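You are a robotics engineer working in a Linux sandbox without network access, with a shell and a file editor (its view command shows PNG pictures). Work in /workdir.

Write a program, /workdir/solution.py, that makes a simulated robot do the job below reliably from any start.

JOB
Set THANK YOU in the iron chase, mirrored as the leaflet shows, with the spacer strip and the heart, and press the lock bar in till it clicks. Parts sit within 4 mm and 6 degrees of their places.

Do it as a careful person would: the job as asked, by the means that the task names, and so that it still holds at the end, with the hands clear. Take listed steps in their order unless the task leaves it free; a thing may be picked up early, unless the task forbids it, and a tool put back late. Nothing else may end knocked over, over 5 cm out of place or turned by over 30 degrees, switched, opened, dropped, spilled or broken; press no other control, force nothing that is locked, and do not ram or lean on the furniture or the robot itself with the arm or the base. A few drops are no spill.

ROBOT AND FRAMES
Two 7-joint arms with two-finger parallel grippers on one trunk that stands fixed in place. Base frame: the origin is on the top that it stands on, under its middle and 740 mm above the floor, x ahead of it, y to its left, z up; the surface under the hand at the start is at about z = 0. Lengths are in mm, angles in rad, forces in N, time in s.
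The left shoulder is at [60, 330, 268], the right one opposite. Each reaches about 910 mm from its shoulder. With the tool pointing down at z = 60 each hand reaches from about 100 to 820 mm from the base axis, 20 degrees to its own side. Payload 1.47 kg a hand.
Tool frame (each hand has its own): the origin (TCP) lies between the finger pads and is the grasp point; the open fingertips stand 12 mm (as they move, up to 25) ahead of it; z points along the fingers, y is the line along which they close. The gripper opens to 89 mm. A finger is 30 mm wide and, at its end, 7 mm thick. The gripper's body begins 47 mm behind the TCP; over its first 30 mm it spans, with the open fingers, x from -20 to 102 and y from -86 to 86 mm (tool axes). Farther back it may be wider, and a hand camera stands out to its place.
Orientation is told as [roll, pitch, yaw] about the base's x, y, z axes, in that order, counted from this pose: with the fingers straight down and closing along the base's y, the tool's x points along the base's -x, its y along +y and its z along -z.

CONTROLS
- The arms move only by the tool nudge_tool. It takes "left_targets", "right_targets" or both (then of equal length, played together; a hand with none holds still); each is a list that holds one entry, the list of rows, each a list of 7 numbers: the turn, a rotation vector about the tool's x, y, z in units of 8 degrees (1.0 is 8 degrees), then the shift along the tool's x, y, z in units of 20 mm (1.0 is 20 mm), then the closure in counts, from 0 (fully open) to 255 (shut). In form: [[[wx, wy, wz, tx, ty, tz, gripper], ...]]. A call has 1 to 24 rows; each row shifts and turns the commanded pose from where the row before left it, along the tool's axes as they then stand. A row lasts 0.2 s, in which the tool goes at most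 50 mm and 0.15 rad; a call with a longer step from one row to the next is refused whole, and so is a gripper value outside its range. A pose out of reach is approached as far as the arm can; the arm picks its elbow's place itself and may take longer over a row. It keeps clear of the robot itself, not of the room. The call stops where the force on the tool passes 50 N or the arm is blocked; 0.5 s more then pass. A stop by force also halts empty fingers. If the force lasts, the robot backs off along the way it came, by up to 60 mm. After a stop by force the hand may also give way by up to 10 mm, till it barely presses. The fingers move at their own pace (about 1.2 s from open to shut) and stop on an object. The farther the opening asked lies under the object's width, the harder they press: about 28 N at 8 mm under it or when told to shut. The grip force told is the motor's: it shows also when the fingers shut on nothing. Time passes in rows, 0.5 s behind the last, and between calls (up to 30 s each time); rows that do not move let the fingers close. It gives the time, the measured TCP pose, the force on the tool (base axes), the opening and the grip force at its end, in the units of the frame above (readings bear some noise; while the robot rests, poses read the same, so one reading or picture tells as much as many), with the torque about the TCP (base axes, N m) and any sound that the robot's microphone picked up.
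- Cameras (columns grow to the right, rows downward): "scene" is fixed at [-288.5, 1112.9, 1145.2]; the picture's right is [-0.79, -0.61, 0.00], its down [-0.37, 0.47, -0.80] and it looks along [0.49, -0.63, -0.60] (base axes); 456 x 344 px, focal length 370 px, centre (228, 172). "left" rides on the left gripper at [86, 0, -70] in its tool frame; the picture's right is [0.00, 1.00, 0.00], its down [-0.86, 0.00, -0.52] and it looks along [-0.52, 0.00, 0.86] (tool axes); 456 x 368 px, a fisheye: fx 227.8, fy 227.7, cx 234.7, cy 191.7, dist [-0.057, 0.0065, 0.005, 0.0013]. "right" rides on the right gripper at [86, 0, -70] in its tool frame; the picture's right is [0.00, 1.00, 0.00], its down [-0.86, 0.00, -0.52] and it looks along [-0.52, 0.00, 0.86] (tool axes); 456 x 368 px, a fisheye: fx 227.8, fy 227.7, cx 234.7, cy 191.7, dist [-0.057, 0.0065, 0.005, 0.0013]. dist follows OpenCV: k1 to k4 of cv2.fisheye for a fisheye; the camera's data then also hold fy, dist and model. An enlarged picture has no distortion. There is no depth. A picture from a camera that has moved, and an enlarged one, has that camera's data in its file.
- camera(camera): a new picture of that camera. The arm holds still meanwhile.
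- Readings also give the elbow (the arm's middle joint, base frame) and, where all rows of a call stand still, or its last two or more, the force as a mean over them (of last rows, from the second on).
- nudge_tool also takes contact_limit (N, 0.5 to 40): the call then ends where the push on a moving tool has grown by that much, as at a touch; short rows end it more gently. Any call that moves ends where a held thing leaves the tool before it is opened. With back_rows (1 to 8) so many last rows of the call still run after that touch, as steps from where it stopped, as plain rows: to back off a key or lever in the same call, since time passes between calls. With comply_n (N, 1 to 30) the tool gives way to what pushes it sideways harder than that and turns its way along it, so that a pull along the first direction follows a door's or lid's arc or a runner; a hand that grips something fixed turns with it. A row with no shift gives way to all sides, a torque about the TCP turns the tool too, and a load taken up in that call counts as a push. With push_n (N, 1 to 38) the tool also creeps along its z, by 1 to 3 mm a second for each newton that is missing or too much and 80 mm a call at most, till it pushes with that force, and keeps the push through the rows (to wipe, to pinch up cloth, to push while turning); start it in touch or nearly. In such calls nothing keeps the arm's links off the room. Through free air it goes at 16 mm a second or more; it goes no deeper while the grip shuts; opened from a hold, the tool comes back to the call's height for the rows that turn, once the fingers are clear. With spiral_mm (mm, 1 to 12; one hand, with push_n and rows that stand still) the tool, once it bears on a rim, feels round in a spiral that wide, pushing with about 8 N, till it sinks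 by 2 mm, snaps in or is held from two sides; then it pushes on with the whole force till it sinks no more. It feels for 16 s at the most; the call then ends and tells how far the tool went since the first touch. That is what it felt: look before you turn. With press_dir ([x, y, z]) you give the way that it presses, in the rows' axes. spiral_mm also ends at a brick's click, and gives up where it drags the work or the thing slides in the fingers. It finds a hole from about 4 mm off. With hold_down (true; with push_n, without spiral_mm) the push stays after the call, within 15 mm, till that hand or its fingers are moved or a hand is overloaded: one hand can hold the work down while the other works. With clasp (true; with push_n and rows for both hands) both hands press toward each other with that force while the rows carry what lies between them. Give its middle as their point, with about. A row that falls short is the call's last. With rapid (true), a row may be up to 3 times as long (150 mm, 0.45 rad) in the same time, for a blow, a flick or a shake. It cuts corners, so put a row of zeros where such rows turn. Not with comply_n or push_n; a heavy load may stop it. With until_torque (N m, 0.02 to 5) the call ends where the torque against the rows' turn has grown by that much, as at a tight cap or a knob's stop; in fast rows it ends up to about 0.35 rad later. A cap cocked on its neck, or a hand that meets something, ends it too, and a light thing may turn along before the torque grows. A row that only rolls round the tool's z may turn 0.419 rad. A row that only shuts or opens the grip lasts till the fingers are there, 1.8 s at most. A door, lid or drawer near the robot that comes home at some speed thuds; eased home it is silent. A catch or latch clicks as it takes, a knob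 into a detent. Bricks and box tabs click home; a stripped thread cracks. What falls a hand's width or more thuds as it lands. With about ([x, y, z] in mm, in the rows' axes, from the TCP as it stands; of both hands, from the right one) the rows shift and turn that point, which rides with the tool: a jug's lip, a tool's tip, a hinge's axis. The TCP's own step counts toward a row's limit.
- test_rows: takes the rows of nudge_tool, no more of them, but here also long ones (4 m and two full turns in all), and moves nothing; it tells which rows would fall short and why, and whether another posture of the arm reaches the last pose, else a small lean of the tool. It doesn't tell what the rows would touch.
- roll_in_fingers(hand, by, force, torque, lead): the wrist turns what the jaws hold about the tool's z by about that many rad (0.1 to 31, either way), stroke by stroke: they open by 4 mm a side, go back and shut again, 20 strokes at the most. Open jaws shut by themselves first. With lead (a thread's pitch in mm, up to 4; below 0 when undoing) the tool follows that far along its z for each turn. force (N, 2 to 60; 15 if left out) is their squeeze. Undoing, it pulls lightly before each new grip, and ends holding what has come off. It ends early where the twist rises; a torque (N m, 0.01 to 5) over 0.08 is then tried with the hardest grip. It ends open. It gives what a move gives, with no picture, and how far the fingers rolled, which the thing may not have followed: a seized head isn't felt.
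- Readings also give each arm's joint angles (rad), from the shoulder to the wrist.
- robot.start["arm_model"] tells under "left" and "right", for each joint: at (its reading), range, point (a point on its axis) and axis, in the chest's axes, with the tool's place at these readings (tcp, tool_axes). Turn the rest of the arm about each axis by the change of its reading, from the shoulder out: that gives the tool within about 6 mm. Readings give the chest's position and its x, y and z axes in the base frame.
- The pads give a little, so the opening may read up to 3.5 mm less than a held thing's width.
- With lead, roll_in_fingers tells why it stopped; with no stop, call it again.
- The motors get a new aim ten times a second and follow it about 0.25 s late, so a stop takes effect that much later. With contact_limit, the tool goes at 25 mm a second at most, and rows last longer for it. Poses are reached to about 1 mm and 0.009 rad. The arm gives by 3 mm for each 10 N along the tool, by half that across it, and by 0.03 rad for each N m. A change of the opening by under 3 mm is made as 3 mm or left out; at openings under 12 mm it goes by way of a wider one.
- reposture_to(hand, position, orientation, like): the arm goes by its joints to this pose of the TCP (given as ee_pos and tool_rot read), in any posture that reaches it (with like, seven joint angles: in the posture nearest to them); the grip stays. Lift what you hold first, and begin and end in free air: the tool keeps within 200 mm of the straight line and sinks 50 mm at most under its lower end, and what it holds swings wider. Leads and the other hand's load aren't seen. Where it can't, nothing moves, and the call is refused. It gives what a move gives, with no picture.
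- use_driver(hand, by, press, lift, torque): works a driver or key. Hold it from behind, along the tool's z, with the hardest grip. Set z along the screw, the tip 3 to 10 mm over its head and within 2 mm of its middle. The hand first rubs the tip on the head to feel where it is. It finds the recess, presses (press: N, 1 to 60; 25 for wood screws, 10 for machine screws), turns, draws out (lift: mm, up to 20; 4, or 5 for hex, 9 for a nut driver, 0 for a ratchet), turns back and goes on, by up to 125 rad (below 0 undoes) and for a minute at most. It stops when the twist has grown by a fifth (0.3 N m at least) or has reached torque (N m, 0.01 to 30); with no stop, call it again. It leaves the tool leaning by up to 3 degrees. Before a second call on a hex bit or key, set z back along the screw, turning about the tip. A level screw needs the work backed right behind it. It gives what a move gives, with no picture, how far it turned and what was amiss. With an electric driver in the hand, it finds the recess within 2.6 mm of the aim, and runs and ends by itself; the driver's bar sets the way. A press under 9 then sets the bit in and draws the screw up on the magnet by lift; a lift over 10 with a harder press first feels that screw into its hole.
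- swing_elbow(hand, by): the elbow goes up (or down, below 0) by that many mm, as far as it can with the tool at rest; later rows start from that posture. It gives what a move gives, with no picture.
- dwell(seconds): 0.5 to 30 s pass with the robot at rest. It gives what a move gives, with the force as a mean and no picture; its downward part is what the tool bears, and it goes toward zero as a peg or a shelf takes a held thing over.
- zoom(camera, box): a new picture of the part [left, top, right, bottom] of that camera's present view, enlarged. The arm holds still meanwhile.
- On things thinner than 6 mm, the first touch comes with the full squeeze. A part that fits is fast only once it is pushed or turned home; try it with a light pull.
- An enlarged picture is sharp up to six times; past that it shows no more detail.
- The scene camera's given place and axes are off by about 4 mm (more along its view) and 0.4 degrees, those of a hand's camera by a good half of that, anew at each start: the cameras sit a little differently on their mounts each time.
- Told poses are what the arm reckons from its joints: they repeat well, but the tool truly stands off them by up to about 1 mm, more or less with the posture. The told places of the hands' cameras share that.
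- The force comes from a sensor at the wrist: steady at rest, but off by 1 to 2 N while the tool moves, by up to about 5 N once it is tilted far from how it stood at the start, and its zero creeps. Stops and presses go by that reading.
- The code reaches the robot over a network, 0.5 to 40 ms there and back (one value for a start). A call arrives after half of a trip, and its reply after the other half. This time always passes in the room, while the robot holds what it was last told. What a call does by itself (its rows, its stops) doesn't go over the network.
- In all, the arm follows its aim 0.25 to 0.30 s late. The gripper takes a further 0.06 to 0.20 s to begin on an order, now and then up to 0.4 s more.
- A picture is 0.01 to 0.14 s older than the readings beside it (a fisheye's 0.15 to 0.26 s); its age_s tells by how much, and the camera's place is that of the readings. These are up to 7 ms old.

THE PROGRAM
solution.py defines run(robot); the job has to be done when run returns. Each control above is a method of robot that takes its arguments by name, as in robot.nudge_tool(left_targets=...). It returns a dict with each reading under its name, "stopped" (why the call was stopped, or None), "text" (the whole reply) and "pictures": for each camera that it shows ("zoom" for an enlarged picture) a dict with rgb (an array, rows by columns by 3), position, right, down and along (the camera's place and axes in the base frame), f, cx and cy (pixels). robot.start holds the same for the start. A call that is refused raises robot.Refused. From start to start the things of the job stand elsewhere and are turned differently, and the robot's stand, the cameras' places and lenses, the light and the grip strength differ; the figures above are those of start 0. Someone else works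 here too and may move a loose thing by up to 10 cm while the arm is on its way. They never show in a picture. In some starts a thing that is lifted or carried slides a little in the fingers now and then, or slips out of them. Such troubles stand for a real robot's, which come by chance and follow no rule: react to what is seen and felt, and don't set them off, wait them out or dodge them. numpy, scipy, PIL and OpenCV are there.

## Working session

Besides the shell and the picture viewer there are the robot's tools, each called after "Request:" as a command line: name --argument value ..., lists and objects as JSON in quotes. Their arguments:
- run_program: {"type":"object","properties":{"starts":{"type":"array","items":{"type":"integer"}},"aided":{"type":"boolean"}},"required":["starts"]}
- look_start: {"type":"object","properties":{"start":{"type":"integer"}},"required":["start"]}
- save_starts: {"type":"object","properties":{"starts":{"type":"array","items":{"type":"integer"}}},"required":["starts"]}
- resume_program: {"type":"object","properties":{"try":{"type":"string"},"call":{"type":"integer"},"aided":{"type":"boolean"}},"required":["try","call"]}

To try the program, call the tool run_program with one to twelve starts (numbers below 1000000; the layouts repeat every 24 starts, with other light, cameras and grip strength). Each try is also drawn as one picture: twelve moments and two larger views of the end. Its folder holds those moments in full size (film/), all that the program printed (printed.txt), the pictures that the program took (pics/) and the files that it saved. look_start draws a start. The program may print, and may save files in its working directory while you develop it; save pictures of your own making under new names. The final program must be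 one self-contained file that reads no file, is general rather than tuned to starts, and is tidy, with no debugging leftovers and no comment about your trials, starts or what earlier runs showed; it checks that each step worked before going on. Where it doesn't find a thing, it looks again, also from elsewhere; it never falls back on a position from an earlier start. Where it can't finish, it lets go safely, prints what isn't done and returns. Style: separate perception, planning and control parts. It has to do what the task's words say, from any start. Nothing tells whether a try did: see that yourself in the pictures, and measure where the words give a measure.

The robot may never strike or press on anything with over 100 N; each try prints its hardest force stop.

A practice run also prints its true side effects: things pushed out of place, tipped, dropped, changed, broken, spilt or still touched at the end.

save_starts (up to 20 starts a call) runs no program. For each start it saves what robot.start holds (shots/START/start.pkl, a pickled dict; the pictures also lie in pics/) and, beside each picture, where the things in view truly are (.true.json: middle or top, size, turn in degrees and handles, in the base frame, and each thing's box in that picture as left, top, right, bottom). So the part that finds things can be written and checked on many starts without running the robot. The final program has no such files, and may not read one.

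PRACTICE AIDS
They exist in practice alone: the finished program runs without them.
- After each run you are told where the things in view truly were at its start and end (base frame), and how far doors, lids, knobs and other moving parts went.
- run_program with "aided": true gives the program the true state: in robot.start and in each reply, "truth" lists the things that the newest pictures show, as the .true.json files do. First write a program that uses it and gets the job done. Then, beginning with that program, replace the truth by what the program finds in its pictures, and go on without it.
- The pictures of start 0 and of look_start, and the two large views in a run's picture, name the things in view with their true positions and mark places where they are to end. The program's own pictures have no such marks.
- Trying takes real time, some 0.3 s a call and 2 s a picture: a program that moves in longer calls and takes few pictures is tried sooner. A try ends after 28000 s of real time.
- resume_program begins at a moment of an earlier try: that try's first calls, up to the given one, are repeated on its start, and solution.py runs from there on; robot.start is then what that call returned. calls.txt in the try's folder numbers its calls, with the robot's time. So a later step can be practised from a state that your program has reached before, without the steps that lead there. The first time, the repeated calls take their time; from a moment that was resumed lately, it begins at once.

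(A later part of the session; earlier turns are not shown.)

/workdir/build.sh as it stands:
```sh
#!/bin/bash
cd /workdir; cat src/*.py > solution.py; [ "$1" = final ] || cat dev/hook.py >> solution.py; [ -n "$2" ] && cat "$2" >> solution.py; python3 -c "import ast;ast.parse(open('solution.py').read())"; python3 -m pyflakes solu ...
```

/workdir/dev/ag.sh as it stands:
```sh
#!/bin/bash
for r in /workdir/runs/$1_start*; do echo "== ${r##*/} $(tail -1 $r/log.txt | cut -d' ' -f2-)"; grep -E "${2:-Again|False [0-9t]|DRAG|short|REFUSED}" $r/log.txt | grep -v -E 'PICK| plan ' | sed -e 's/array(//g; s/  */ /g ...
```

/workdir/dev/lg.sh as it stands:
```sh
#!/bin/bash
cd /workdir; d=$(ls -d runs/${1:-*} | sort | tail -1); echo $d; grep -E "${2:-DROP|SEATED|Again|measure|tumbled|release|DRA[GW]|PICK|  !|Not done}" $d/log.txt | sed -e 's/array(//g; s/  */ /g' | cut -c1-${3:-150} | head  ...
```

Request:
resume_program --try "035_start149" --call 424 --aided true

```text
start 149: the program ran to its end; ended at 941 s after 143 calls; force stops 0; side effects: none; picture: runs/047_start149/film.png
truly, at the start (base frame, mm): iron chase middle [238.0, -11.0, 18.0], turned 75.0 degrees; letter t block middle [487.0, 394.0, 20.0], turned -72.0 degrees; letter h block middle [533.0, 38.0, 15.0], turned 151.0 degrees; letter a block middle [295.0, 551.0, 20.0], turned -26.0 degrees; letter n block middle [294.0, 274.0, 20.0], turned 22.0 degrees; letter k block middle [223.0, 451.0, 20.0], turned 9.0 degrees; letter y block middle [392.0, 296.0, 20.0], turned 37.0 degrees; letter o block middle [492.0, 481.0, 20.0], turned -115.0 degrees; letter u block middle [296.0, -326.0, 16.0], turned -4.0 degrees; heart block middle [482.0, -41.0, 20.0], turned -123.0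 degrees; spacer strip middle [472.0, 176.0, 17.0], turned 66.0 degrees; lock bar middle [440.0, 500.0, 19.0], turned -95.0 degrees; green work mat middle [360.0, 150.0, 4.0], turned -90.0 degrees; letter l block middle [360.0, 510.0, 20.0], turned -100.0 degrees; letter e block middle [275.0, 370.0, 20.0], turned -86.0 degrees; wood type leaflet middle [634.0, 340.0, 133.0], turned -90.0 degrees
truly, at the end (base frame, mm): iron chase middle [238.0, -11.0, 18.0], turned 75.0 degrees; letter t block middle [220.0, 53.0, 24.0], turned 75.0 degrees; letter h block middle [213.0, 27.0, 24.0], turned -105.0 degrees; letter a block middle [205.0, -1.0, 24.0], turned 75.0 degrees; letter n block middle [198.0, -30.0, 24.0], turned 75.0 degrees; letter k block middle [191.0, -56.0, 24.0], turned 75.0 degrees; letter y block middle [392.0, 296.0, 20.0], turned 37.0 degrees; letter o block middle [492.0, 481.0, 20.0], turned -115.0 degrees; letter u block middle [296.0, -326.0, 16.0], turned -3.0 degrees; heart block middle [482.0, -41.0, 20.0], turned -124.0 degrees; spacer strip middle [230.0, -8.0, 21.0], turned 75.0 degrees; lock bar middle [440.0, 500.0, 19.0], turned -95.0 degrees
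Not done: Y, O, U, heart, lock bar, the click; dev stop.
```

```bash
cd /workdir && dev/lg.sh '*' 'SEATED|Again|measure|DRA[GW]|PICK|Not done' 120 24
```

```text
runs/047_start149
#436 724s measure spacer True 0.94 (325.4,0.1,12.7 y71.7 T90.0) true(326,-1,13.0 y72 T90) vs guess [0.81 0.06 0.24 r[-0.
#436 724s DRAG spacer ([ 9.41, 28.48, 0. ]), False, 16)
#458 769s measure spacer True 0.98 (335.5,25.7,12.6 y71.7 T90.0) true(335,25,13.0 y72 T90) vs guess [0.36 -0.07 1.69 r[-
#459 769s PICK spacer left open 32.0 tuck 0 grasp [40. 22.1 0. ] [1. 0. 0.] goal (350.0,125.0,12.5 y0.0 T90.0)
#478 797s measure spacer True 0.95 (348.5,126.7,12.6 y0.2 T90.0) true(349,126,13.0 y0 T90) vs guess [-2.14 -0.27 -1.56 r
#479 797s PICK spacer left open 32.0 tuck 0 grasp [-32. 22.6 0. ] [-1. 0. 0.] goal False
#506 844s Again: the arm does not get there.
#525 880s measure spacer True 0.92 (348.7,-149.0,17.1 y-0.2 T0.2) true(350,-150,17.0 y0 T0) vs guess [-1.62 0.64 -1.81 r
#526 880s PICK spacer left open 23.0 tuck 0 grasp [ 0. 0. 22.5] [-1. 0. 0.] goal False
#564 932s measure spacer True 0.84 (230.9,-8.0,20.6 y75.1 T0.1) true(230,-8,21.0 y75 T0) vs guess [1.86 8.59 0.00 r[-0. 
#564 932s SEATED spacer misfit 0.05 [0.46 0.19 0.00 r[-0. -0. 0.1]]
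#564 932s Not done: Y, O, U, heart, lock bar, the click; dev stop.
```

```bash
cd /workdir && ./build.sh dev && awk 'length>100' src/*.py | head; wc -l src/*.py; cp -r src dev/src_bak_047
```

```text
2776 solution.py
   273 src/a_geometry.py
   289 src/b1_fitting.py
   624 src/b2_search.py
   151 src/c_kinematics.py
   556 src/d_planning.py
   152 src/e_control.py
   597 src/f_job.py
  2642 total
```

Request:
run_program --starts '[146,170,171,172,173,174,175,176]' --aided true

```text
start 146: the program ran to its end; ended at 870 s after 601 calls; force stops 0; side effects: none; picture: runs/048_start146/film.png
truly, at the start (base frame, mm): iron chase middle [207.0, 140.0, 17.0], turned -95.0 degrees; letter t block middle [226.0, 587.0, 20.0], turned -41.0 degrees; letter h block middle [359.0, -22.0, 20.0], turned 124.0 degrees; letter a block middle [200.0, 338.0, 17.0], turned -43.0 degrees; letter n block middle [275.0, 300.0, 20.0], turned -94.0 degrees; letter k block middle [335.0, 421.0, 20.0], turned 163.0 degrees; letter y block middle [401.0, 195.0, 20.0], turned 163.0 degrees; letter o block middle [492.0, 379.0, 20.0], turned -125.0 degrees; letter u block middle [41.0, -138.0, 12.0], turned -133.0 degrees; heart block middle [486.0, 19.0, 20.0], turned -134.0 degrees; spacer strip middle [191.0, 474.0, 5.0], turned 93.0 degrees; lock bar middle [469.0, 524.0, 16.0], turned -137.0 degrees; letter l block middle [360.0, 510.0, 20.0], turned -100.0 degrees; green work mat middle [360.0, 150.0, 4.0], turned -90.0 degrees; wood type leaflet middle [634.0, 340.0, 133.0], turned -90.0 degrees; letter e block middle [275.0, 370.0, 20.0], turned -86.0 degrees
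truly, at the end (base frame, mm): iron chase middle [206.0, 140.0, 17.0], turned -95.0 degrees; letter t block middle [235.0, 80.0, 26.0], turned -95.0 degrees; letter h block middle [237.0, 107.0, 27.0], turned -95.0 degrees; letter a block middle [239.0, 136.0, 27.0], turned -95.0 degrees; letter n block middle [242.0, 165.0, 27.0], turned -95.0 degrees; letter k block middle [244.0, 194.0, 27.0], turned -95.0 degrees; letter y block middle [184.0, 85.0, 21.0], turned -95.0 degrees; letter o block middle [187.0, 114.0, 21.0], turned -95.0 degrees; letter u block middle [189.0, 143.0, 22.0], turned -95.0 degrees; heart block middle [192.0, 184.0, 22.0], turned -95.0 degrees; spacer strip middle [214.0, 138.0, 22.0], turned -95.0 degrees; lock bar middle [159.0, 144.0, 17.0], turned 85.0 degrees
THANK YOU is set and locked.

start 170: the program ran to its end; ended at 929 s after 628 calls; force stops 0; side effects: none; picture: runs/048_start170/film.png
truly, at the start (base frame, mm): iron chase middle [207.0, 140.0, 17.0], turned -95.0 degrees; letter t block middle [226.0, 587.0, 20.0], turned -41.0 degrees; letter h block middle [359.0, -22.0, 20.0], turned 124.0 degrees; letter a block middle [200.0, 338.0, 17.0], turned -43.0 degrees; letter n block middle [275.0, 300.0, 20.0], turned -94.0 degrees; letter k block middle [335.0, 421.0, 20.0], turned 163.0 degrees; letter y block middle [401.0, 195.0, 20.0], turned 163.0 degrees; letter o block middle [492.0, 379.0, 20.0], turned -125.0 degrees; heart block middle [486.0, 19.0, 20.0], turned -134.0 degrees; spacer strip middle [191.0, 474.0, 5.0], turned 93.0 degrees; lock bar middle [469.0, 524.0, 16.0], turned -137.0 degrees; letter l block middle [360.0, 510.0, 20.0], turned -100.0 degrees; green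 work mat middle [360.0, 150.0, 4.0], turned -90.0 degrees; wood type leaflet middle [634.0, 340.0, 133.0], turned -90.0 degrees; letter e block middle [275.0, 370.0, 20.0], turned -86.0 degrees; receipt printer plug middle [820.0, -20.0, 186.0], turned 90.0 degrees
truly, at the end (base frame, mm): iron chase middle [206.0, 140.0, 17.0], turned -95.0 degrees; letter t block middle [235.0, 80.0, 26.0], turned -95.0 degrees; letter h block middle [237.0, 108.0, 26.0], turned -95.0 degrees; letter a block middle [239.0, 136.0, 27.0], turned -95.0 degrees; letter n block middle [242.0, 166.0, 27.0], turned -95.0 degrees; letter k block middle [244.0, 194.0, 27.0], turned -95.0 degrees; letter y block middle [184.0, 85.0, 21.0], turned -95.0 degrees; letter o block middle [187.0, 114.0, 21.0], turned -95.0 degrees; letter u block middle [189.0, 143.0, 22.0], turned -95.0 degrees; heart block middle [192.0, 183.0, 22.0], turned -95.0 degrees; spacer strip middle [214.0, 138.0, 22.0], turned -95.0 degrees; lock bar middle [159.0, 144.0, 17.0], turned 85.0 degrees
THANK YOU is set and locked.

start 171: the program ran to its end; ended at 811 s after 567 calls; force stops 0; side effects: none; picture: runs/048_start171/film.png
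truly, at the start (base frame, mm): iron chase middle [261.0, -18.0, 18.0], turned -22.0 degrees; letter t block middle [336.0, 206.0, 20.0], turned -98.0 degrees; letter h block middle [405.0, -335.0, 20.0], turned 143.0 degrees; letter a block middle [380.0, 480.0, 20.0], turned 9.0 degrees; letter n block middle [196.0, 124.0, 17.0], turned 140.0 degrees; letter k block middle [442.0, 218.0, 20.0], turned 102.0 degrees; letter y block middle [491.0, 93.0, 20.0], turned 89.0 degrees; letter o block middle [209.0, 367.0, 20.0], turned -178.0 degrees; letter u block middle [294.0, -408.0, 20.0], turned 149.0 degrees; heart block middle [501.0, -39.0, 20.0], turned 51.0 degrees; spacer strip middle [415.0, 98.0, 17.0], turned -116.0 degrees; lock bar middle [462.0, 461.0, 16.0], turned 93.0 degrees; letter e block middle [273.0, 268.0, 20.0], turned -85.0 degrees; letter l block middle [356.0, 409.0, 20.0], turned -99.0 degrees; green work mat middle [361.0, 49.0, 4.0], turned -89.0 degrees; wood type leaflet middle [644.0, 272.0, 133.0], turned -90.0 degrees
truly, at the end (base frame, mm): iron chase middle [262.0, -18.0, 18.0], turned -22.0 degrees; letter t block middle [328.0, -7.0, 24.0], turned -22.0 degrees; letter h block middle [302.0, 3.0, 24.0], turned -22.0 degrees; letter a block middle [275.0, 14.0, 24.0], turned -22.0 degrees; letter n block middle [248.0, 25.0, 24.0], turned -22.0 degrees; letter k block middle [222.0, 35.0, 24.0], turned -22.0 degrees; letter y block middle [308.0, -54.0, 24.0], turned -22.0 degrees; letter o block middle [281.0, -43.0, 24.0], turned 158.0 degrees; letter u block middle [254.0, -33.0, 24.0], turned -22.0 degrees; heart block middle [216.0, -17.0, 24.0], turned -22.0 degrees; spacer strip middle [265.0, -10.0, 21.0],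 turned 158.0 degrees; lock bar middle [244.0, -61.0, 23.0], turned -22.0 degrees
THANK YOU is set and locked.

start 172: the program ran to its end; ended at 817 s after 541 calls; force stops 0; side effects: none; picture: runs/048_start172/film.png
truly, at the start (base frame, mm): iron chase middle [234.0, 99.0, 18.0], turned -90.0 degrees; letter t block middle [230.0, 232.0, 20.0], turned 128.0 degrees; letter h block middle [371.0, -164.0, 20.0], turned -32.0 degrees; letter a block middle [195.0, 310.0, 18.0], turned -43.0 degrees; letter n block middle [304.0, -57.0, 20.0], turned -38.0 degrees; letter k block middle [440.0, 378.0, 20.0], turned -59.0 degrees; letter y block middle [366.0, 250.0, 20.0], turned -138.0 degrees; letter o block middle [383.0, 92.0, 20.0], turned -69.0 degrees; letter u block middle [193.0, -470.0, 12.0], turned 18.0 degrees; heart block middle [537.0, -45.0, 16.0], turned -61.0 degrees; spacer strip middle [492.0, 207.0, 17.0], turned 89.0 degrees; lock bar middle [433.0, 484.0, 16.0], turned 109.0 degrees; letter l block middle [354.0, 427.0, 20.0], turned -99.0 degrees; green work mat middle [356.0, 67.0, 4.0], turned -90.0 degrees; wood type leaflet middle [626.0, 247.0, 133.0], turned -91.0 degrees; letter e block middle [270.0, 286.0, 20.0], turned -85.0 degrees
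truly, at the end (base frame, mm): iron chase middle [234.0, 99.0, 18.0], turned -90.0 degrees; letter t block middle [269.0, 42.0, 24.0], turned -90.0 degrees; letter h block middle [269.0, 69.0, 24.0], turned 90.0 degrees; letter a block middle [269.0, 98.0, 24.0], turned -90.0 degrees; letter n block middle [268.0, 128.0, 24.0], turned 90.0 degrees; letter k block middle [268.0, 155.0, 24.0], turned -90.0 degrees; letter y block middle [218.0, 42.0, 24.0], turned -90.0 degrees; letter o block middle [218.0, 72.0, 24.0], turned 90.0 degrees; letter u block middle [218.0, 101.0, 24.0], turned -90.0 degrees; heart block middle [217.0, 142.0, 24.0], turned -90.0 degrees; spacer strip middle [243.0, 99.0, 21.0], turned -90.0 degrees; lock bar middle [187.0, 99.0, 23.0], turned 90.0 degrees
THANK YOU is set and locked.

start 173: the program ran to its end; ended at 669 s after 466 calls; force stops 0; side effects: none; picture: runs/048_start173/film.png
truly, at the start (base frame, mm): iron chase middle [238.0, -11.0, 18.0], turned 75.0 degrees; letter t block middle [487.0, 394.0, 20.0], turned -72.0 degrees; letter h block middle [533.0, 38.0, 15.0], turned 151.0 degrees; letter a block middle [295.0, 551.0, 20.0], turned -27.0 degrees; letter n block middle [294.0, 274.0, 20.0], turned 22.0 degrees; letter k block middle [223.0, 451.0, 20.0], turned 9.0 degrees; letter y block middle [392.0, 296.0, 20.0], turned 37.0 degrees; letter o block middle [492.0, 481.0, 20.0], turned -115.0 degrees; letter u block middle [296.0, -326.0, 16.0], turned -4.0 degrees; heart block middle [482.0, -41.0, 20.0], turned -123.0 degrees; spacer strip middle [472.0, 176.0, 17.0], turned 66.0 degrees; lock bar middle [440.0, 500.0, 19.0], turned -95.0 degrees; green work mat middle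 [360.0, 150.0, 4.0], turned -90.0 degrees; wood type leaflet middle [634.0, 340.0, 133.0], turned -90.0 degrees; letter l block middle [360.0, 510.0, 20.0], turned -100.0 degrees; letter e block middle [275.0, 370.0, 20.0], turned -86.0 degrees
truly, at the end (base frame, mm): iron chase middle [238.0, -11.0, 18.0], turned 75.0 degrees; letter t block middle [220.0, 53.0, 24.0], turned 75.0 degrees; letter h block middle [213.0, 27.0, 24.0], turned 75.0 degrees; letter a block middle [205.0, -1.0, 24.0], turned 75.0 degrees; letter n block middle [198.0, -30.0, 24.0], turned 75.0 degrees; letter k block middle [190.0, -58.0, 24.0], turned 75.0 degrees; letter y block middle [269.0, 39.0, 24.0], turned 75.0 degrees; letter o block middle [261.0, 11.0, 24.0], turned -105.0 degrees; letter u block middle [254.0, -17.0, 24.0], turned 75.0 degrees; heart block middle [243.0, -56.0, 24.0], turned 75.0 degrees; spacer strip middle [230.0, -9.0, 21.0], turned 75.0 degrees; lock bar middle [284.0, -23.0, 23.0], turned -105.0 degrees
THANK YOU is set and locked.

start 174: the program ran to its end; ended at 872 s after 597 calls; force stops 0; side effects: none; picture: runs/048_start174/film.png
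truly, at the start (base frame, mm): iron chase middle [151.0, -498.0, 17.0], turned 167.0 degrees; letter t block middle [153.0, 127.0, 20.0], turned -139.0 degrees; letter h block middle [448.0, -343.0, 20.0], turned 91.0 degrees; letter a block middle [167.0, 184.0, 20.0], turned 121.0 degrees; letter n block middle [154.0, -73.0, 20.0], turned 16.0 degrees; letter k block middle [226.0, 217.0, 20.0], turned -2.0 degrees; letter y block middle [148.0, 61.0, 20.0], turned -136.0 degrees; letter o block middle [276.0, 23.0, 20.0], turned 99.0 degrees; letter u block middle [240.0, -644.0, 20.0], turned 24.0 degrees; heart block middle [346.0, -358.0, 20.0], turned -63.0 degrees; spacer strip middle [408.0, -132.0, 17.0], turned -128.0 degrees; lock bar middle [382.0, 150.0, 16.0], turned -121.0 degrees; wood type leaflet middle [588.0, -22.0, 133.0], turned -91.0 degrees; letter l block middle [295.0, 140.0, 20.0], turned -99.0 degrees; letter e block middle [213.0, -2.0, 20.0], turned -85.0 degrees; green work mat middle [303.0, -220.0, 4.0], turned -89.0 degrees
truly, at the end (base frame, mm): iron chase middle [149.0, -499.0, 17.0], turned 167.0 degrees; letter t block middle [86.0, -519.0, 18.0], turned 167.0 degrees; letter h block middle [113.0, -525.0, 20.0], turned 167.0 degrees; letter a block middle [141.0, -532.0, 22.0], turned 167.0 degrees; letter n block middle [169.0, -538.0, 24.0], turned -13.0 degrees; letter k block middle [196.0, -544.0, 26.0], turned 167.0 degrees; letter y block middle [98.0, -470.0, 19.0], turned 167.0 degrees; letter o block middle [126.0, -476.0, 21.0], turned 167.0 degrees; letter u block middle [155.0, -483.0, 23.0], turned 167.0 degrees; heart block middle [194.0, -491.0, 26.0], turned 167.0 degrees; spacer strip middle [146.0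, -507.0, 20.0], turned -13.0 degrees; lock bar middle [159.0, -453.0, 23.0], turned 167.0 degrees
THANK YOU is set and locked.

start 175: the program ran to its end; ended at 867 s after 587 calls; force stops 0; side effects: none; picture: runs/048_start175/film.png
truly, at the start (base frame, mm): iron chase middle [217.0, 5.0, 18.0], turned -177.0 degrees; letter t block middle [293.0, 162.0, 20.0], turned 39.0 degrees; letter h block middle [403.0, -112.0, 20.0], turned -1.0 degrees; letter a block middle [152.0, 219.0, 18.0], turned 49.0 degrees; letter n block middle [185.0, 131.0, 20.0], turned 46.0 degrees; letter k block middle [440.0, 313.0, 20.0], turned 166.0 degrees; letter y block middle [293.0, 290.0, 20.0], turned 69.0 degrees; letter o block middle [285.0, 418.0, 20.0], turned 45.0 degrees; letter u block middle [227.0, -354.0, 20.0], turned -88.0 degrees; heart block middle [384.0, -284.0, 20.0], turned -44.0 degrees; spacer strip middle [162.0, 419.0, 17.0], turned 168.0 degrees; lock bar middle [388.0, 184.0, 16.0], turned 119.0 degrees; wood type leaflet middle [582.0, 179.0, 133.0], turned -93.0 degrees; letter l block middle [310.0, 360.0, 20.0], turned -100.0 degrees; letter e block middle [225.0, 220.0, 20.0], turned -86.0 degrees; green work mat middle [310.0, 0.0, 4.0], turned -90.0 degrees
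truly, at the end (base frame, mm): iron chase middle [217.0, 5.0, 18.0], turned -177.0 degrees; letter t block middle [162.0, -33.0, 24.0], turned -177.0 degrees; letter h block middle [189.0, -31.0, 24.0], turned -177.0 degrees; letter a block middle [218.0, -29.0, 24.0], turned -177.0 degrees; letter n block middle [247.0, -28.0, 24.0], turned -177.0 degrees; letter k block middle [275.0, -26.0, 24.0], turned -177.0 degrees; letter y block middle [159.0, 18.0, 24.0], turned -177.0 degrees; letter o block middle [189.0, 20.0, 24.0], turned 3.0 degrees; letter u block middle [218.0, 22.0, 24.0], turned -177.0 degrees; heart block middle [258.0, 24.0, 24.0], turned -177.0 degrees; spacer strip middle [217.0, -4.0, 21.0], turned 3.0 degrees; lock bar middle [214.0, 52.0, 23.0], turned -177.0 degrees
THANK YOU is set and locked.

start 176: the program ran to its end; ended at 842 s after 593 calls; force stops 0; side effects: none; picture: runs/048_start176/film.png
truly, at the start (base frame, mm): iron chase middle [238.0, 29.0, 18.0], turned -82.0 degrees; letter t block middle [453.0, 453.0, 20.0], turned -43.0 degrees; letter h block middle [500.0, -67.0, 20.0], turned 146.0 degrees; letter a block middle [195.0, 326.0, 17.0], turned -40.0 degrees; letter n block middle [231.0, 203.0, 20.0], turned -59.0 degrees; letter k block middle [392.0, 519.0, 18.0], turned 169.0 degrees; letter y block middle [497.0, 318.0, 20.0], turned 98.0 degrees; letter o block middle [457.0, 73.0, 20.0], turned 169.0 degrees; letter u block middle [213.0, -105.0, 20.0], turned -66.0 degrees; heart block middle [419.0, -33.0, 20.0], turned -152.0 degrees; spacer strip middle [400.0, 198.0, 17.0], turned 49.0 degrees; lock bar middle [200.0, 499.0, 15.0], turned -42.0 degrees; green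 work mat middle [360.0, 50.0, 4.0], turned -90.0 degrees; letter l block middle [360.0, 410.0, 20.0], turned -100.0 degrees; wood type leaflet middle [638.0, 241.0, 133.0], turned -89.0 degrees; letter e block middle [275.0, 270.0, 20.0], turned -86.0 degrees
truly, at the end (base frame, mm): iron chase middle [238.0, 29.0, 18.0], turned -82.0 degrees; letter t block middle [280.0, -23.0, 24.0], turned -82.0 degrees; letter h block middle [276.0, 4.0, 24.0], turned 98.0 degrees; letter a block middle [272.0, 33.0, 24.0], turned -82.0 degrees; letter n block middle [268.0, 62.0, 24.0], turned -82.0 degrees; letter k block middle [264.0, 89.0, 24.0], turned -82.0 degrees; letter y block middle [230.0, -30.0, 24.0], turned -82.0 degrees; letter o block middle [226.0, 0.0, 24.0], turned 98.0 degrees; letter u block middle [221.0, 28.0, 24.0], turned -82.0 degrees; heart block middle [215.0, 69.0, 24.0], turned -82.0 degrees; spacer strip middle [247.0, 30.0, 21.0], turned -82.0 degrees; lock bar middle [192.0, 22.0, 23.0], turned -82.0 degrees
THANK YOU is set and locked.
```

```bash
cd /workdir && dev/ag.sh 048 'Again|measure .* False|DRA[GW]|REFUSED|lick' 110 12
```

```text
== 048_start146 870s real 1163 cpu 80
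#214 331s DRAG spacer ([-11.09, 10.1 , 0. ]), True, 136)
== 048_start170 929s real 1199 cpu 82
#105 173s Again: the arm does not get there.
#117 198s Again: the arm does not get there.
#242 392s DRAG spacer ([-11.08, 10.11, 0. ]), True, 130)
== 048_start171 811s real 1071 cpu 83
#322 493s Again: the U slipped out.
#344 524s Again: the U slipped out.
#446 654s Again: the lock bar slipped out.
== 048_start172 818s real 1029 cpu 65
== 048_start173 669s real 889 cpu 67
#282 429s Again: the fingers missed the O.
== 048_start174 872s real 1166 cpu 95
#40 75s Again: the arm was held up.
#43 77s Again: the arm does not get there.
#44 77s Again: the arm does not get there.
#208 333s Again: the fingers missed the K.
#504 752s Again: the lock bar has slid too far in the fingers.
== 048_start175 867s real 1141 cpu 76
#228 374s Again: the K does not lie right in its slot.
#228 374s DRAW K [-0.99 -5.04 -2.34 r[0.2 0.1 0.1]] 313
#249 405s Again: the arm does not get there.
== 048_start176 842s real 1122 cpu 94
#169 278s Again: the N slipped out.
#390 586s Again: the fingers missed the heart.
```

View /workdir/runs/048_start174/film.png

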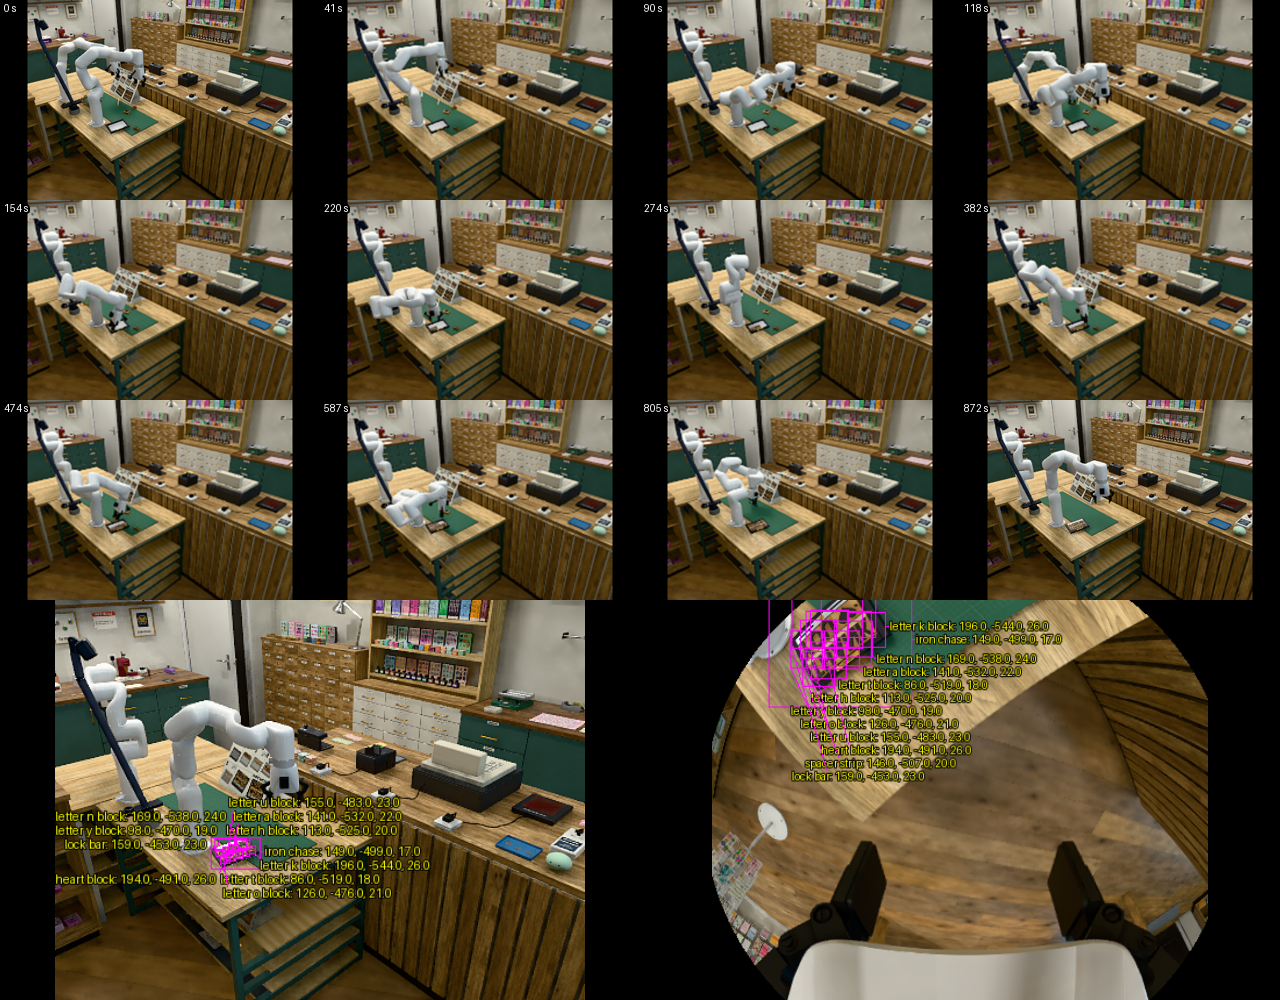

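```bash
cd /workdir && awk -F'[# ]' '$2>=30 && $2<=50' runs/048_start174/log.txt | cut -c1-260 | head -40; sed -n 36,46p runs/048_start174/calls.txt | cut -c1-200
```

```text
#32 57s world [ 493. -230.  228.] chase (150.9,-497.2,18.1 y167.2 T5.0) missing [] off []
#32 57s STATE T right [-0.2 -0.7 -0.3  2.2 -0.1  1.5 -0.4]
#36 66s chase above 0.89 (150.1,-500.2,17.1 y167.1 T4.7) true(151,-498,17.0 y167 T4) [0.20 3.09 -0.92 r[-0.  -0.3 -0.1]]
#36 66s  plan T right 0 5.3 False
#40 75s   ! nudge_ right hand out of reach, approached as far as the arm can: row 4 (row 4: joint 1 at its end (1 is at the shoulder); short by 18.0 mm and 0.052 rad) [0.2, -0.2, 0.0]
#40 75s   short right [117.42   0.29] [257.  71. 100.] [ 3.1 -1.3 -1.6  1.8 -0.8  1.6 -1.9] [ 0.2 -0.2  0. ]
#40 75s Again: the arm was held up.
#40 75s STATE T right [ 3.1 -1.3 -1.6  1.8 -0.8  1.6 -1.9]
#40 75s  plan T right 0 9.1 (375.0,0.0,18.0 y180.0 T0.0)
#42 77s   TEST right hand would fall short: row 13, 14, 15, 16, 17, 18, 19 (row 13: joint 1 at its end (1 is at the shoulder); short by 12.0 mm and 0.367 rad; another posture of the arm reaches the last pose)
#43 77s   TEST right hand would fall short: row 2, 3, 4, 5, 6, 7, 8, 9, 10, 11, 12, 13, 14, 15, 16, 17, 18, 19 (row 2: joint 1 at its end (1 is at the shoulder); short by 7.0 mm and 0.105 rad; another posture of the
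#43 77s Again: the arm does not get there.
#43 77s STATE T right [ 3.1 -1.3 -1.6  1.8 -0.8  1.6 -1.9]
#43 77s  plan T right 0 9.1 (350.0,-125.0,18.0 y135.0 T0.0)
#44 77s   TEST right hand would fall short: row 10, 11, 12, 13, 14 (row 10: joint 1 at its end (1 is at the shoulder); short by 4.0 mm and 0.052 rad; another posture of the arm reaches the last pose)
#44 77s Again: the arm does not get there.
#44 77s STATE T right [ 3.1 -1.3 -1.6  1.8 -0.8  1.6 -1.9]
#44 77s  plan T right 0 9.2 (350.0,-125.0,18.0 y135.0 T0.0)
#46 80s   TEST right hand would fall short: row 14, 15, 16, 17, 18, 19 (row 14: joint 1 at its end (1 is at the shoulder); short by 6.0 mm and 0.105 rad; another posture of the arm reaches the last pose)
#46 80s Again: the arm does not get there.
#46 80s STATE T right [ 3.1 -1.3 -1.6  1.8 -0.8  1.6 -1.9]
#46 80s  plan T right 0 9.2 (350.0,-125.0,18.0 y135.0 T0.0)
#47 80s   TEST right hand would fall short: row 2, 3, 4, 5, 6, 7 (row 2: joint 1 at its end (1 is at the shoulder); short by 26.0 mm and 0.122 rad; another posture of the arm reaches the last pose)
#47 80s Again: the arm does not get there.
#47 80s STATE T right [ 3.1 -1.3 -1.6  1.8 -0.8  1.6 -1.9]
#47 80s  plan T right 0 10.2 (350.0,-125.0,18.0 y135.0 T0.0)
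#48 80s   TEST right hand would fall short: row 11, 12, 13, 14, 15, 16, 17, 18, 19 (row 11: joint 1 at its end (1 is at the shoulder); short by 5.0 mm and 0.122 rad; another posture of the arm reaches the last pose)
#48 80s Again: the arm does not get there.
#48 80s STATE T right [ 3.1 -1.3 -1.6  1.8 -0.8  1.6 -1.9]
#48 80s  plan T right 0 10.2 (350.0,-125.0,18.0 y135.0 T0.0)
#49 80s   TEST right hand would fall short: row 17, 18, 19 (row 17: joint 1 at its end (1 is at the shoulder); short by 8.0 mm and 0.175 rad; another posture of the arm reaches the last pose)
#49 80s Again: the arm does not get there.
#49 80s STATE T right [ 3.1 -1.3 -1.6  1.8 -0.8  1.6 -1.9]
#49 80s  plan T left 0 10.3 (350.0,-125.0,18.0 y135.0 T0.0)
36 66.0 s zoom
37 68.2 s nudge_tool
38 68.2 s test_rows
39 73.5 s nudge_tool
40 74.8 s nudge_tool
41 76.8 s nudge_tool
42 76.8 s test_rows
43 76.9 s test_rows
44 78.0 s test_rows
45 80.1 s nudge_tool
46 80.1 s test_rows
```

```bash
cd /workdir && cat src/e_control.py src/c_kinematics.py
```

```text
# =============================================================================
# Control
# =============================================================================

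ELBOW_SWING = 250.0


class Trouble(Exception):
    """A step did not work out; the caller may look again and repeat it."""


class DeadEnd(Exception):
    """The job cannot be finished."""


class Hand:
    """One arm with its gripper."""

    def __init__(self, robot, side):
        self.robot, self.side = robot, side
        self.arms = {tuck: Arm(robot.start, side, tuck) for tuck in (0, 1, -1)}
        self.clicks = 0
        self.read(robot.start)
        self.aim = self.pose.copy()     # the commanded pose, from which rows count
        self.closure = 0.0
        self.part = self.grasp = None   # what it holds, and the tool's pose in that part's frame

    def read(self, reply):
        side = self.side
        self.reply = reply
        self.pose = pose(reply[side + "_ee_pos"],
                         Rotation.from_euler("xyz", reply[side + "_tool_rot"]).as_matrix()
                         @ TOOL_DOWN)
        self.joints = np.array(reply[side + "_joint angles"])
        self.force = np.array(reply[side + "_wrist_force"])
        self.opening = reply[side + "_width"]
        sounds = reply["text"].partition("heard:")[2]
        self.clicks += "snap" in sounds or "click" in sounds

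    @property
    def arm(self):
        return self.arms[tuck_of(self.joints)]

    @property
    def wound(self):
        """Near its column an arm may twist its shoulder joints against each other, and stay so."""
        return not self.arm.tuck and abs(self.joints[2]) > 2.0

    def load_boxes(self):
        return placed(inverse(self.grasp), self.part.boxes) if self.part else []

    def boxes(self):
        return hand_boxes(min(self.opening, FULLY_OPEN)) + self.load_boxes()

    def part_pose(self):
        return self.pose @ inverse(self.grasp)

    def holds(self):
        return self.part is not None and -5 < self.opening - grip_width(self.part, self.grasp) < 2

    def rows(self, waypoints, step, swivel=0.14):
        rows, last = [], self.aim
        for waypoint in waypoints:
            shift = waypoint[:3, 3] - last[:3, 3]
            spin = rotation_vector(last[:3, :3].T @ waypoint[:3, :3])
            count = int(max(np.linalg.norm(shift) / step, np.linalg.norm(spin) / swivel)) + 1
            for k in range(count):
                axes = last[:3, :3] @ rotation(spin * k / count)
                row = [*spin / count / np.radians(8), *axes.T @ shift / count / 20, self.closure]
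                rows.append([float(value) for value in row])
            last = waypoint
        return rows

    def nudge(self, rows, **options):
        self.read(self.robot.nudge_tool(**{self.side + "_targets": [rows]}, **options))
        return not self.reply["stopped"] and "out of reach" not in self.reply["text"]

    def can_follow(self, before, route, after):
        """Asks the robot, without moving, whether the arm gets through all these waypoints."""
        chosen = np.unique(np.linspace(0, len(route) - 2, 17).round().astype(int))
        rows = self.rows([*before, *(route[k] for k in chosen), route[-1], *after], 1000.0, 4.0)
        return "fall short" not in self.robot.test_rows(**{self.side + "_targets": [rows]})["text"]

    def follow(self, waypoints, step=45.0, **options):
        """Moves through the waypoints in straight lines; tells whether it got to the last.

        A quick move ends with a short rest, since the arm lags and pictures are a little old.
        """
        rows = self.rows([*waypoints, *waypoints[-1:] * 2 * (step > 10)], step)
        done = all(self.nudge(rows[i:i + 24], **options) for i in range(0, len(rows), 24))
        shift, angle = distance(self.pose, waypoints[-1])
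        self.aim = (waypoints[-1] if done and shift < 1.2 and angle < 0.01 else self.pose).copy()
        return done and shift < 8 and angle < 0.06

    def feel(self, waypoints, limit=4.0, step=3.0):
        """Like follow, but slowly and only as far as nothing is in the way."""
        return self.follow(waypoints, step, contact_limit=limit)

    def shift(self, vector, step=20.0):
        return self.follow([pose(vector) @ self.aim], step)

    def press(self, direction, limit):
        """Presses harder and harder, up to the limit; tells whether something clicked."""
        clicks, zero = self.clicks, self.force
        for _ in range(24):
            self.shift(1.5 * direction)
            push = (zero - self.force) @ direction
            if self.clicks > clicks or self.reply["stopped"] or push > limit:
                break
        return self.clicks > clicks

    def reposture(self, joints):
        """Goes by the joints; tells whether the arm has come to about that posture."""
        target, = self.arm.tools(joints[None])
        orientation = Rotation.from_matrix(target[:3, :3] @ TOOL_DOWN).as_euler("xyz")
        try:
            self.read(self.robot.reposture_to(hand=self.side, position=target[:3, 3].tolist(),
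                                              orientation=orientation.tolist(),
                                              like=joints.tolist()))
        except self.robot.Refused:
            return False
        self.aim = (target if distance(self.pose, target)[0] < 4 else self.pose).copy()
        return not self.reply["stopped"] and abs(self.joints - joints).max() < 0.6

    def raise_elbow(self):
        """Long swings leave the elbow out to one side; plans count on its being on top."""
        far_out = self.arm.polar(self.pose[:3, 3])[0] > 400
        if far_out and not self.arm.tuck and self.joints[1] > 0.4 and 0.6 < abs(self.joints[2]) < 2:
            with suppress(self.robot.Refused):
                self.read(self.robot.swing_elbow(hand=self.side, by=ELBOW_SWING))
            if distance(self.pose, self.aim)[0] > 1.2:
                self.aim = self.pose.copy()

    def set_opening(self, opening):
        closure = float(np.clip((FULLY_OPEN - opening) / 0.35, 0, 255))
        if closure != self.closure:
            self.closure = closure
            self.nudge([[0, 0, 0, 0, 0, 0, closure]])

    def grip(self, part, grasp):
        self.part, self.grasp = part, grasp
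        self.set_opening(0)
        return self.holds()

    def release(self, spare):
        """Opens the fingers by `spare` beyond the part's width; gives the part's pose."""
        frame = self.part_pose()
        self.set_opening(grip_width(self.part, self.grasp) + spare)
        self.part = self.grasp = None
        return frame


# =============================================================================
# Planning
# =============================================================================

TUCK_COST = 3.5
# Balls (x, y, z, radius) that roughly fill the hand, in the tool's frame.
HAND_BALLS = np.array([(0, 0, -15, 25), (0, 45, -60, 35), (0, -45, -60, 35), (75, 0, -75, 32),
                       (0, 0, -120, 42), (0, 0, -185, 42), (0, 0, -250, 45)], float)


def line_distance(points, start, end):
    way = end - start
    share = ((points - start) * way).sum(-1, keepdims=True) / (way * way).sum(-1, keepdims=True)
    return np.linalg.norm(points - start - share.clip(0, 1) * way, axis=-1)


def tuck_of(joints):
    return int(np.sign(joints[4])) * int(abs(joints[4]) > np.pi / 2)


class Arm:
    """Kinematics of one arm, for many postures at once.

    With `tuck` 1 or -1 its wrist is turned over, one way or the other.  That brings the hand in
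    under the forearm, where it reaches close to the arm's own column.
    """

    def __init__(self, start, side, tuck):
        self.side, self.tuck = side, tuck
        description, chest = start["arm_model"][side], np.array(start["chest position"])
        axes, shift = np.eye(3), np.zeros(3)
        self.points, self.axes = [], []
        for angle, point, axis in zip(description["at"], np.array(description["point"]),
                                      np.array(description["axis"])):
            self.points.append(axes @ point + shift + chest)
            self.axes.append(np.round(axes @ axis))
            undo = rotation(-angle * unit(axis))
            shift, axes = axes @ (point - undo @ point) + shift, axes @ undo
        self.tcp = axes @ description["tcp"] + shift + chest
        self.tool_axes = np.round(axes @ np.array(description["tool_axes"]).T)
        limits = np.array(description["range"])
        self.middle, self.half_range = limits.mean(1), (limits[:, 1] - limits[:, 0]) / 2
        self.base = self.points[0][:2]
        self.sense = self.axes[0][2]
        self.outward = 1.27 * np.sign(self.base[1])     # the azimuth at which it is out of the way
        mast, other = chest[:2], chest[:2] + (self.base - chest[:2]) * (1, -1)
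        self.posts = [(np.r_[at, low], np.r_[at, high], radius) for at, low, high, radius in (
            (mast, 0, 85, 50), (mast, 0, 600, 25), (other, 0, 280, 75), (other, 280, 560, 122))]

    def forward(self, joints):
        """TCP positions and axes, and the joints' points and axes."""
        frame = np.tile(np.eye(3), (len(joints), 1, 1))
        at = np.tile(self.points[0], (len(joints), 1))
        points, axes = [], []
        for i, axis in enumerate(self.axes):
            at = at + frame @ (self.points[i] - self.points[max(i - 1, 0)])
            points.append(at)
            axes.append(frame @ axis)
            cross, angle = np.cross(np.eye(3), axis), joints[:, i, None, None]
            frame = frame @ (np.eye(3) + np.sin(angle) * cross
                             + (1 - np.cos(angle)) * (cross @ cross))
        return (at + frame @ (self.tcp - self.points[6]), frame @ self.tool_axes,
                np.stack(points, 1), np.stack(axes, 1))

    def tools(self, joints):
        return np.array([pose(*pair) for pair in zip(*self.forward(joints)[:2])])

    def clearance(self, joints):
        """Roughly how far the hand and the wrist stay from the rest of the robot."""
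        position, frame, points, axes = self.forward(joints)
        shoulder, hinge, wrist = points[:, 1:2], 50 * axes[:, 1:2], points[:, 5:6]
        balls = np.concatenate([position[:, None] + HAND_BALLS[:, :3] @ frame.transpose(0, 2, 1),
                                wrist + 35 * axes[:, 5:6], wrist - 35 * axes[:, 5:6],
                                wrist - 110 * axes[:, 4:5]], 1)
        links = [(shoulder * (1, 1, 0), shoulder, 76), (shoulder - hinge, shoulder + hinge, 76),
                 (shoulder, points[:, 2:3], 76)] + self.posts
        room = np.min([line_distance(balls, *ends) - radius for *ends, radius in links], 0)
        return (room - np.r_[HAND_BALLS[:, 3], 48, 48, 45]).min(1)

    def solve(self, targets, seeds, rounds=30):
        """Joint angles near the seeds, and their margin to the limits (-1: not reached)."""
        joints = np.array(seeds, float)
        for i in range(rounds):
            position, frame, points, axes = self.forward(joints)
            error = np.c_[(targets[:, :3, 3] - position) / 300,
                          rotation_vector(targets[:, :3, :3] @ frame.transpose(0, 2, 1))]
            transposed = np.concatenate([np.cross(axes, position[:, None] - points) / 300, axes], 2)
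            jacobian = transposed.transpose(0, 2, 1)
            margin = self.half_range - abs(joints - self.middle)
            ease = -np.sign(joints - self.middle) * np.clip(0.25 - margin, 0, 0.15)
            ease *= i < rounds - 5
            rest = error[..., None] - jacobian @ ease[..., None]
            step = ease + (transposed @ np.linalg.solve(jacobian @ transposed + 5e-4 * np.eye(6),
                                                        rest))[..., 0]
            joints += step * np.minimum(1, 0.35 / (abs(step).max(1, keepdims=True) + 1e-9))
        reached = (abs(error).max(1) < 2e-3) & (points[:, 3, 2] > 330)
        return joints, np.where(reached, margin.min(1), -1.0)

    def polar(self, position):
        offset = np.asarray(position)[..., :2] - self.base
        return np.hypot(offset[..., 0], offset[..., 1]), np.arctan2(offset[..., 1], offset[..., 0])

    def seeds(self, targets):
        """Rough postures for the targets."""
        azimuth, tuck = self.polar(targets[:, :3, 3])[1], self.tuck
        seed = ([1.1 * tuck, -0.25, -0.9 * tuck, 2.8, 2.7 * tuck, -0.5, 0.55 * tuck] if tuck
                else [0, 0, 0, 2.0, 0, 1.0, np.pi])
        seeds = np.tile(seed, (len(targets), 1))
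        seeds[:, 0] += self.sense * azimuth
        seeds[:, 6] = wrap(seeds[:, 6] + self.sense * (azimuth - tool_yaw(targets)))
        return seeds

    def strain(self, joints, margin):
        """What it costs to come near the joints' limits and the rest of the robot."""
        cost = (12 * np.clip(0.25 - margin, 0, 1) + 3 * np.clip(0.7 - joints[:, 3], 0, 1)
                + 0.4 * np.clip(8 - self.clearance(joints), 0, None))
        if not self.tuck:
            cost += 2 * np.clip(abs(joints[:, 2]) - 0.3, 0, 2)
            cost += 3 * np.clip(abs(joints[:, 6]) - 2.6, 0, 1)
        return np.where((margin < 0.1) | (joints[:, 3] < 0.4), np.inf, cost)

    def costs(self, *stages):
        """What it costs to reach each target of the first stage and to go on from there to its
        targets of the later stages (infinite: out of reach)."""
        stages = np.array(stages)
        rows = self.polar(stages[..., :3, 3])[0].max(0) < (420 if self.tuck else 860)
        costs = np.where(rows, 0.0, np.inf)
        joints = self.seeds(stages[0, rows])
        for k, targets in enumerate(stages[:, rows] if rows.any() else []):
            joints, margin = self.solve(targets, joints, 14 if k else 30)
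            costs[rows] = np.maximum(costs[rows], self.strain(joints, margin))
        return costs + TUCK_COST * abs(self.tuck)

    def aside(self, radius, height, yaw):
        """A tool pose out of the way on the arm's own side; the yaw counts from its azimuth."""
        return tool_pose((*self.base, height) + radius * rotation(self.outward * Z)[:, 0],
                         self.outward + yaw)

    def plain(self, azimuth, yaw):
        """A posture with the elbow on top and the tool pointing down from high up."""
        roll = np.clip(wrap(np.pi + self.sense * (azimuth - yaw)), -2.6, 2.6)
        return np.array([self.sense * azimuth, -0.3, 0, 2.0, 0, np.pi - 1.7, roll])

    def turnover(self, joints):
        """Postures that lead from one at the arm's side, with a straight wrist, to this tuck."""
        goal = self.aside(300, 180, 0 if self.tuck else np.pi)[None]
        (last,), _ = self.solve(goal, self.seeds(goal))
        return [np.array([self.sense * self.outward, -0.5, 0, 2.6, roll, 0, spin])
                for roll, _, spin in np.linspace(joints[4:], last[4:], 4)] + [last]
```

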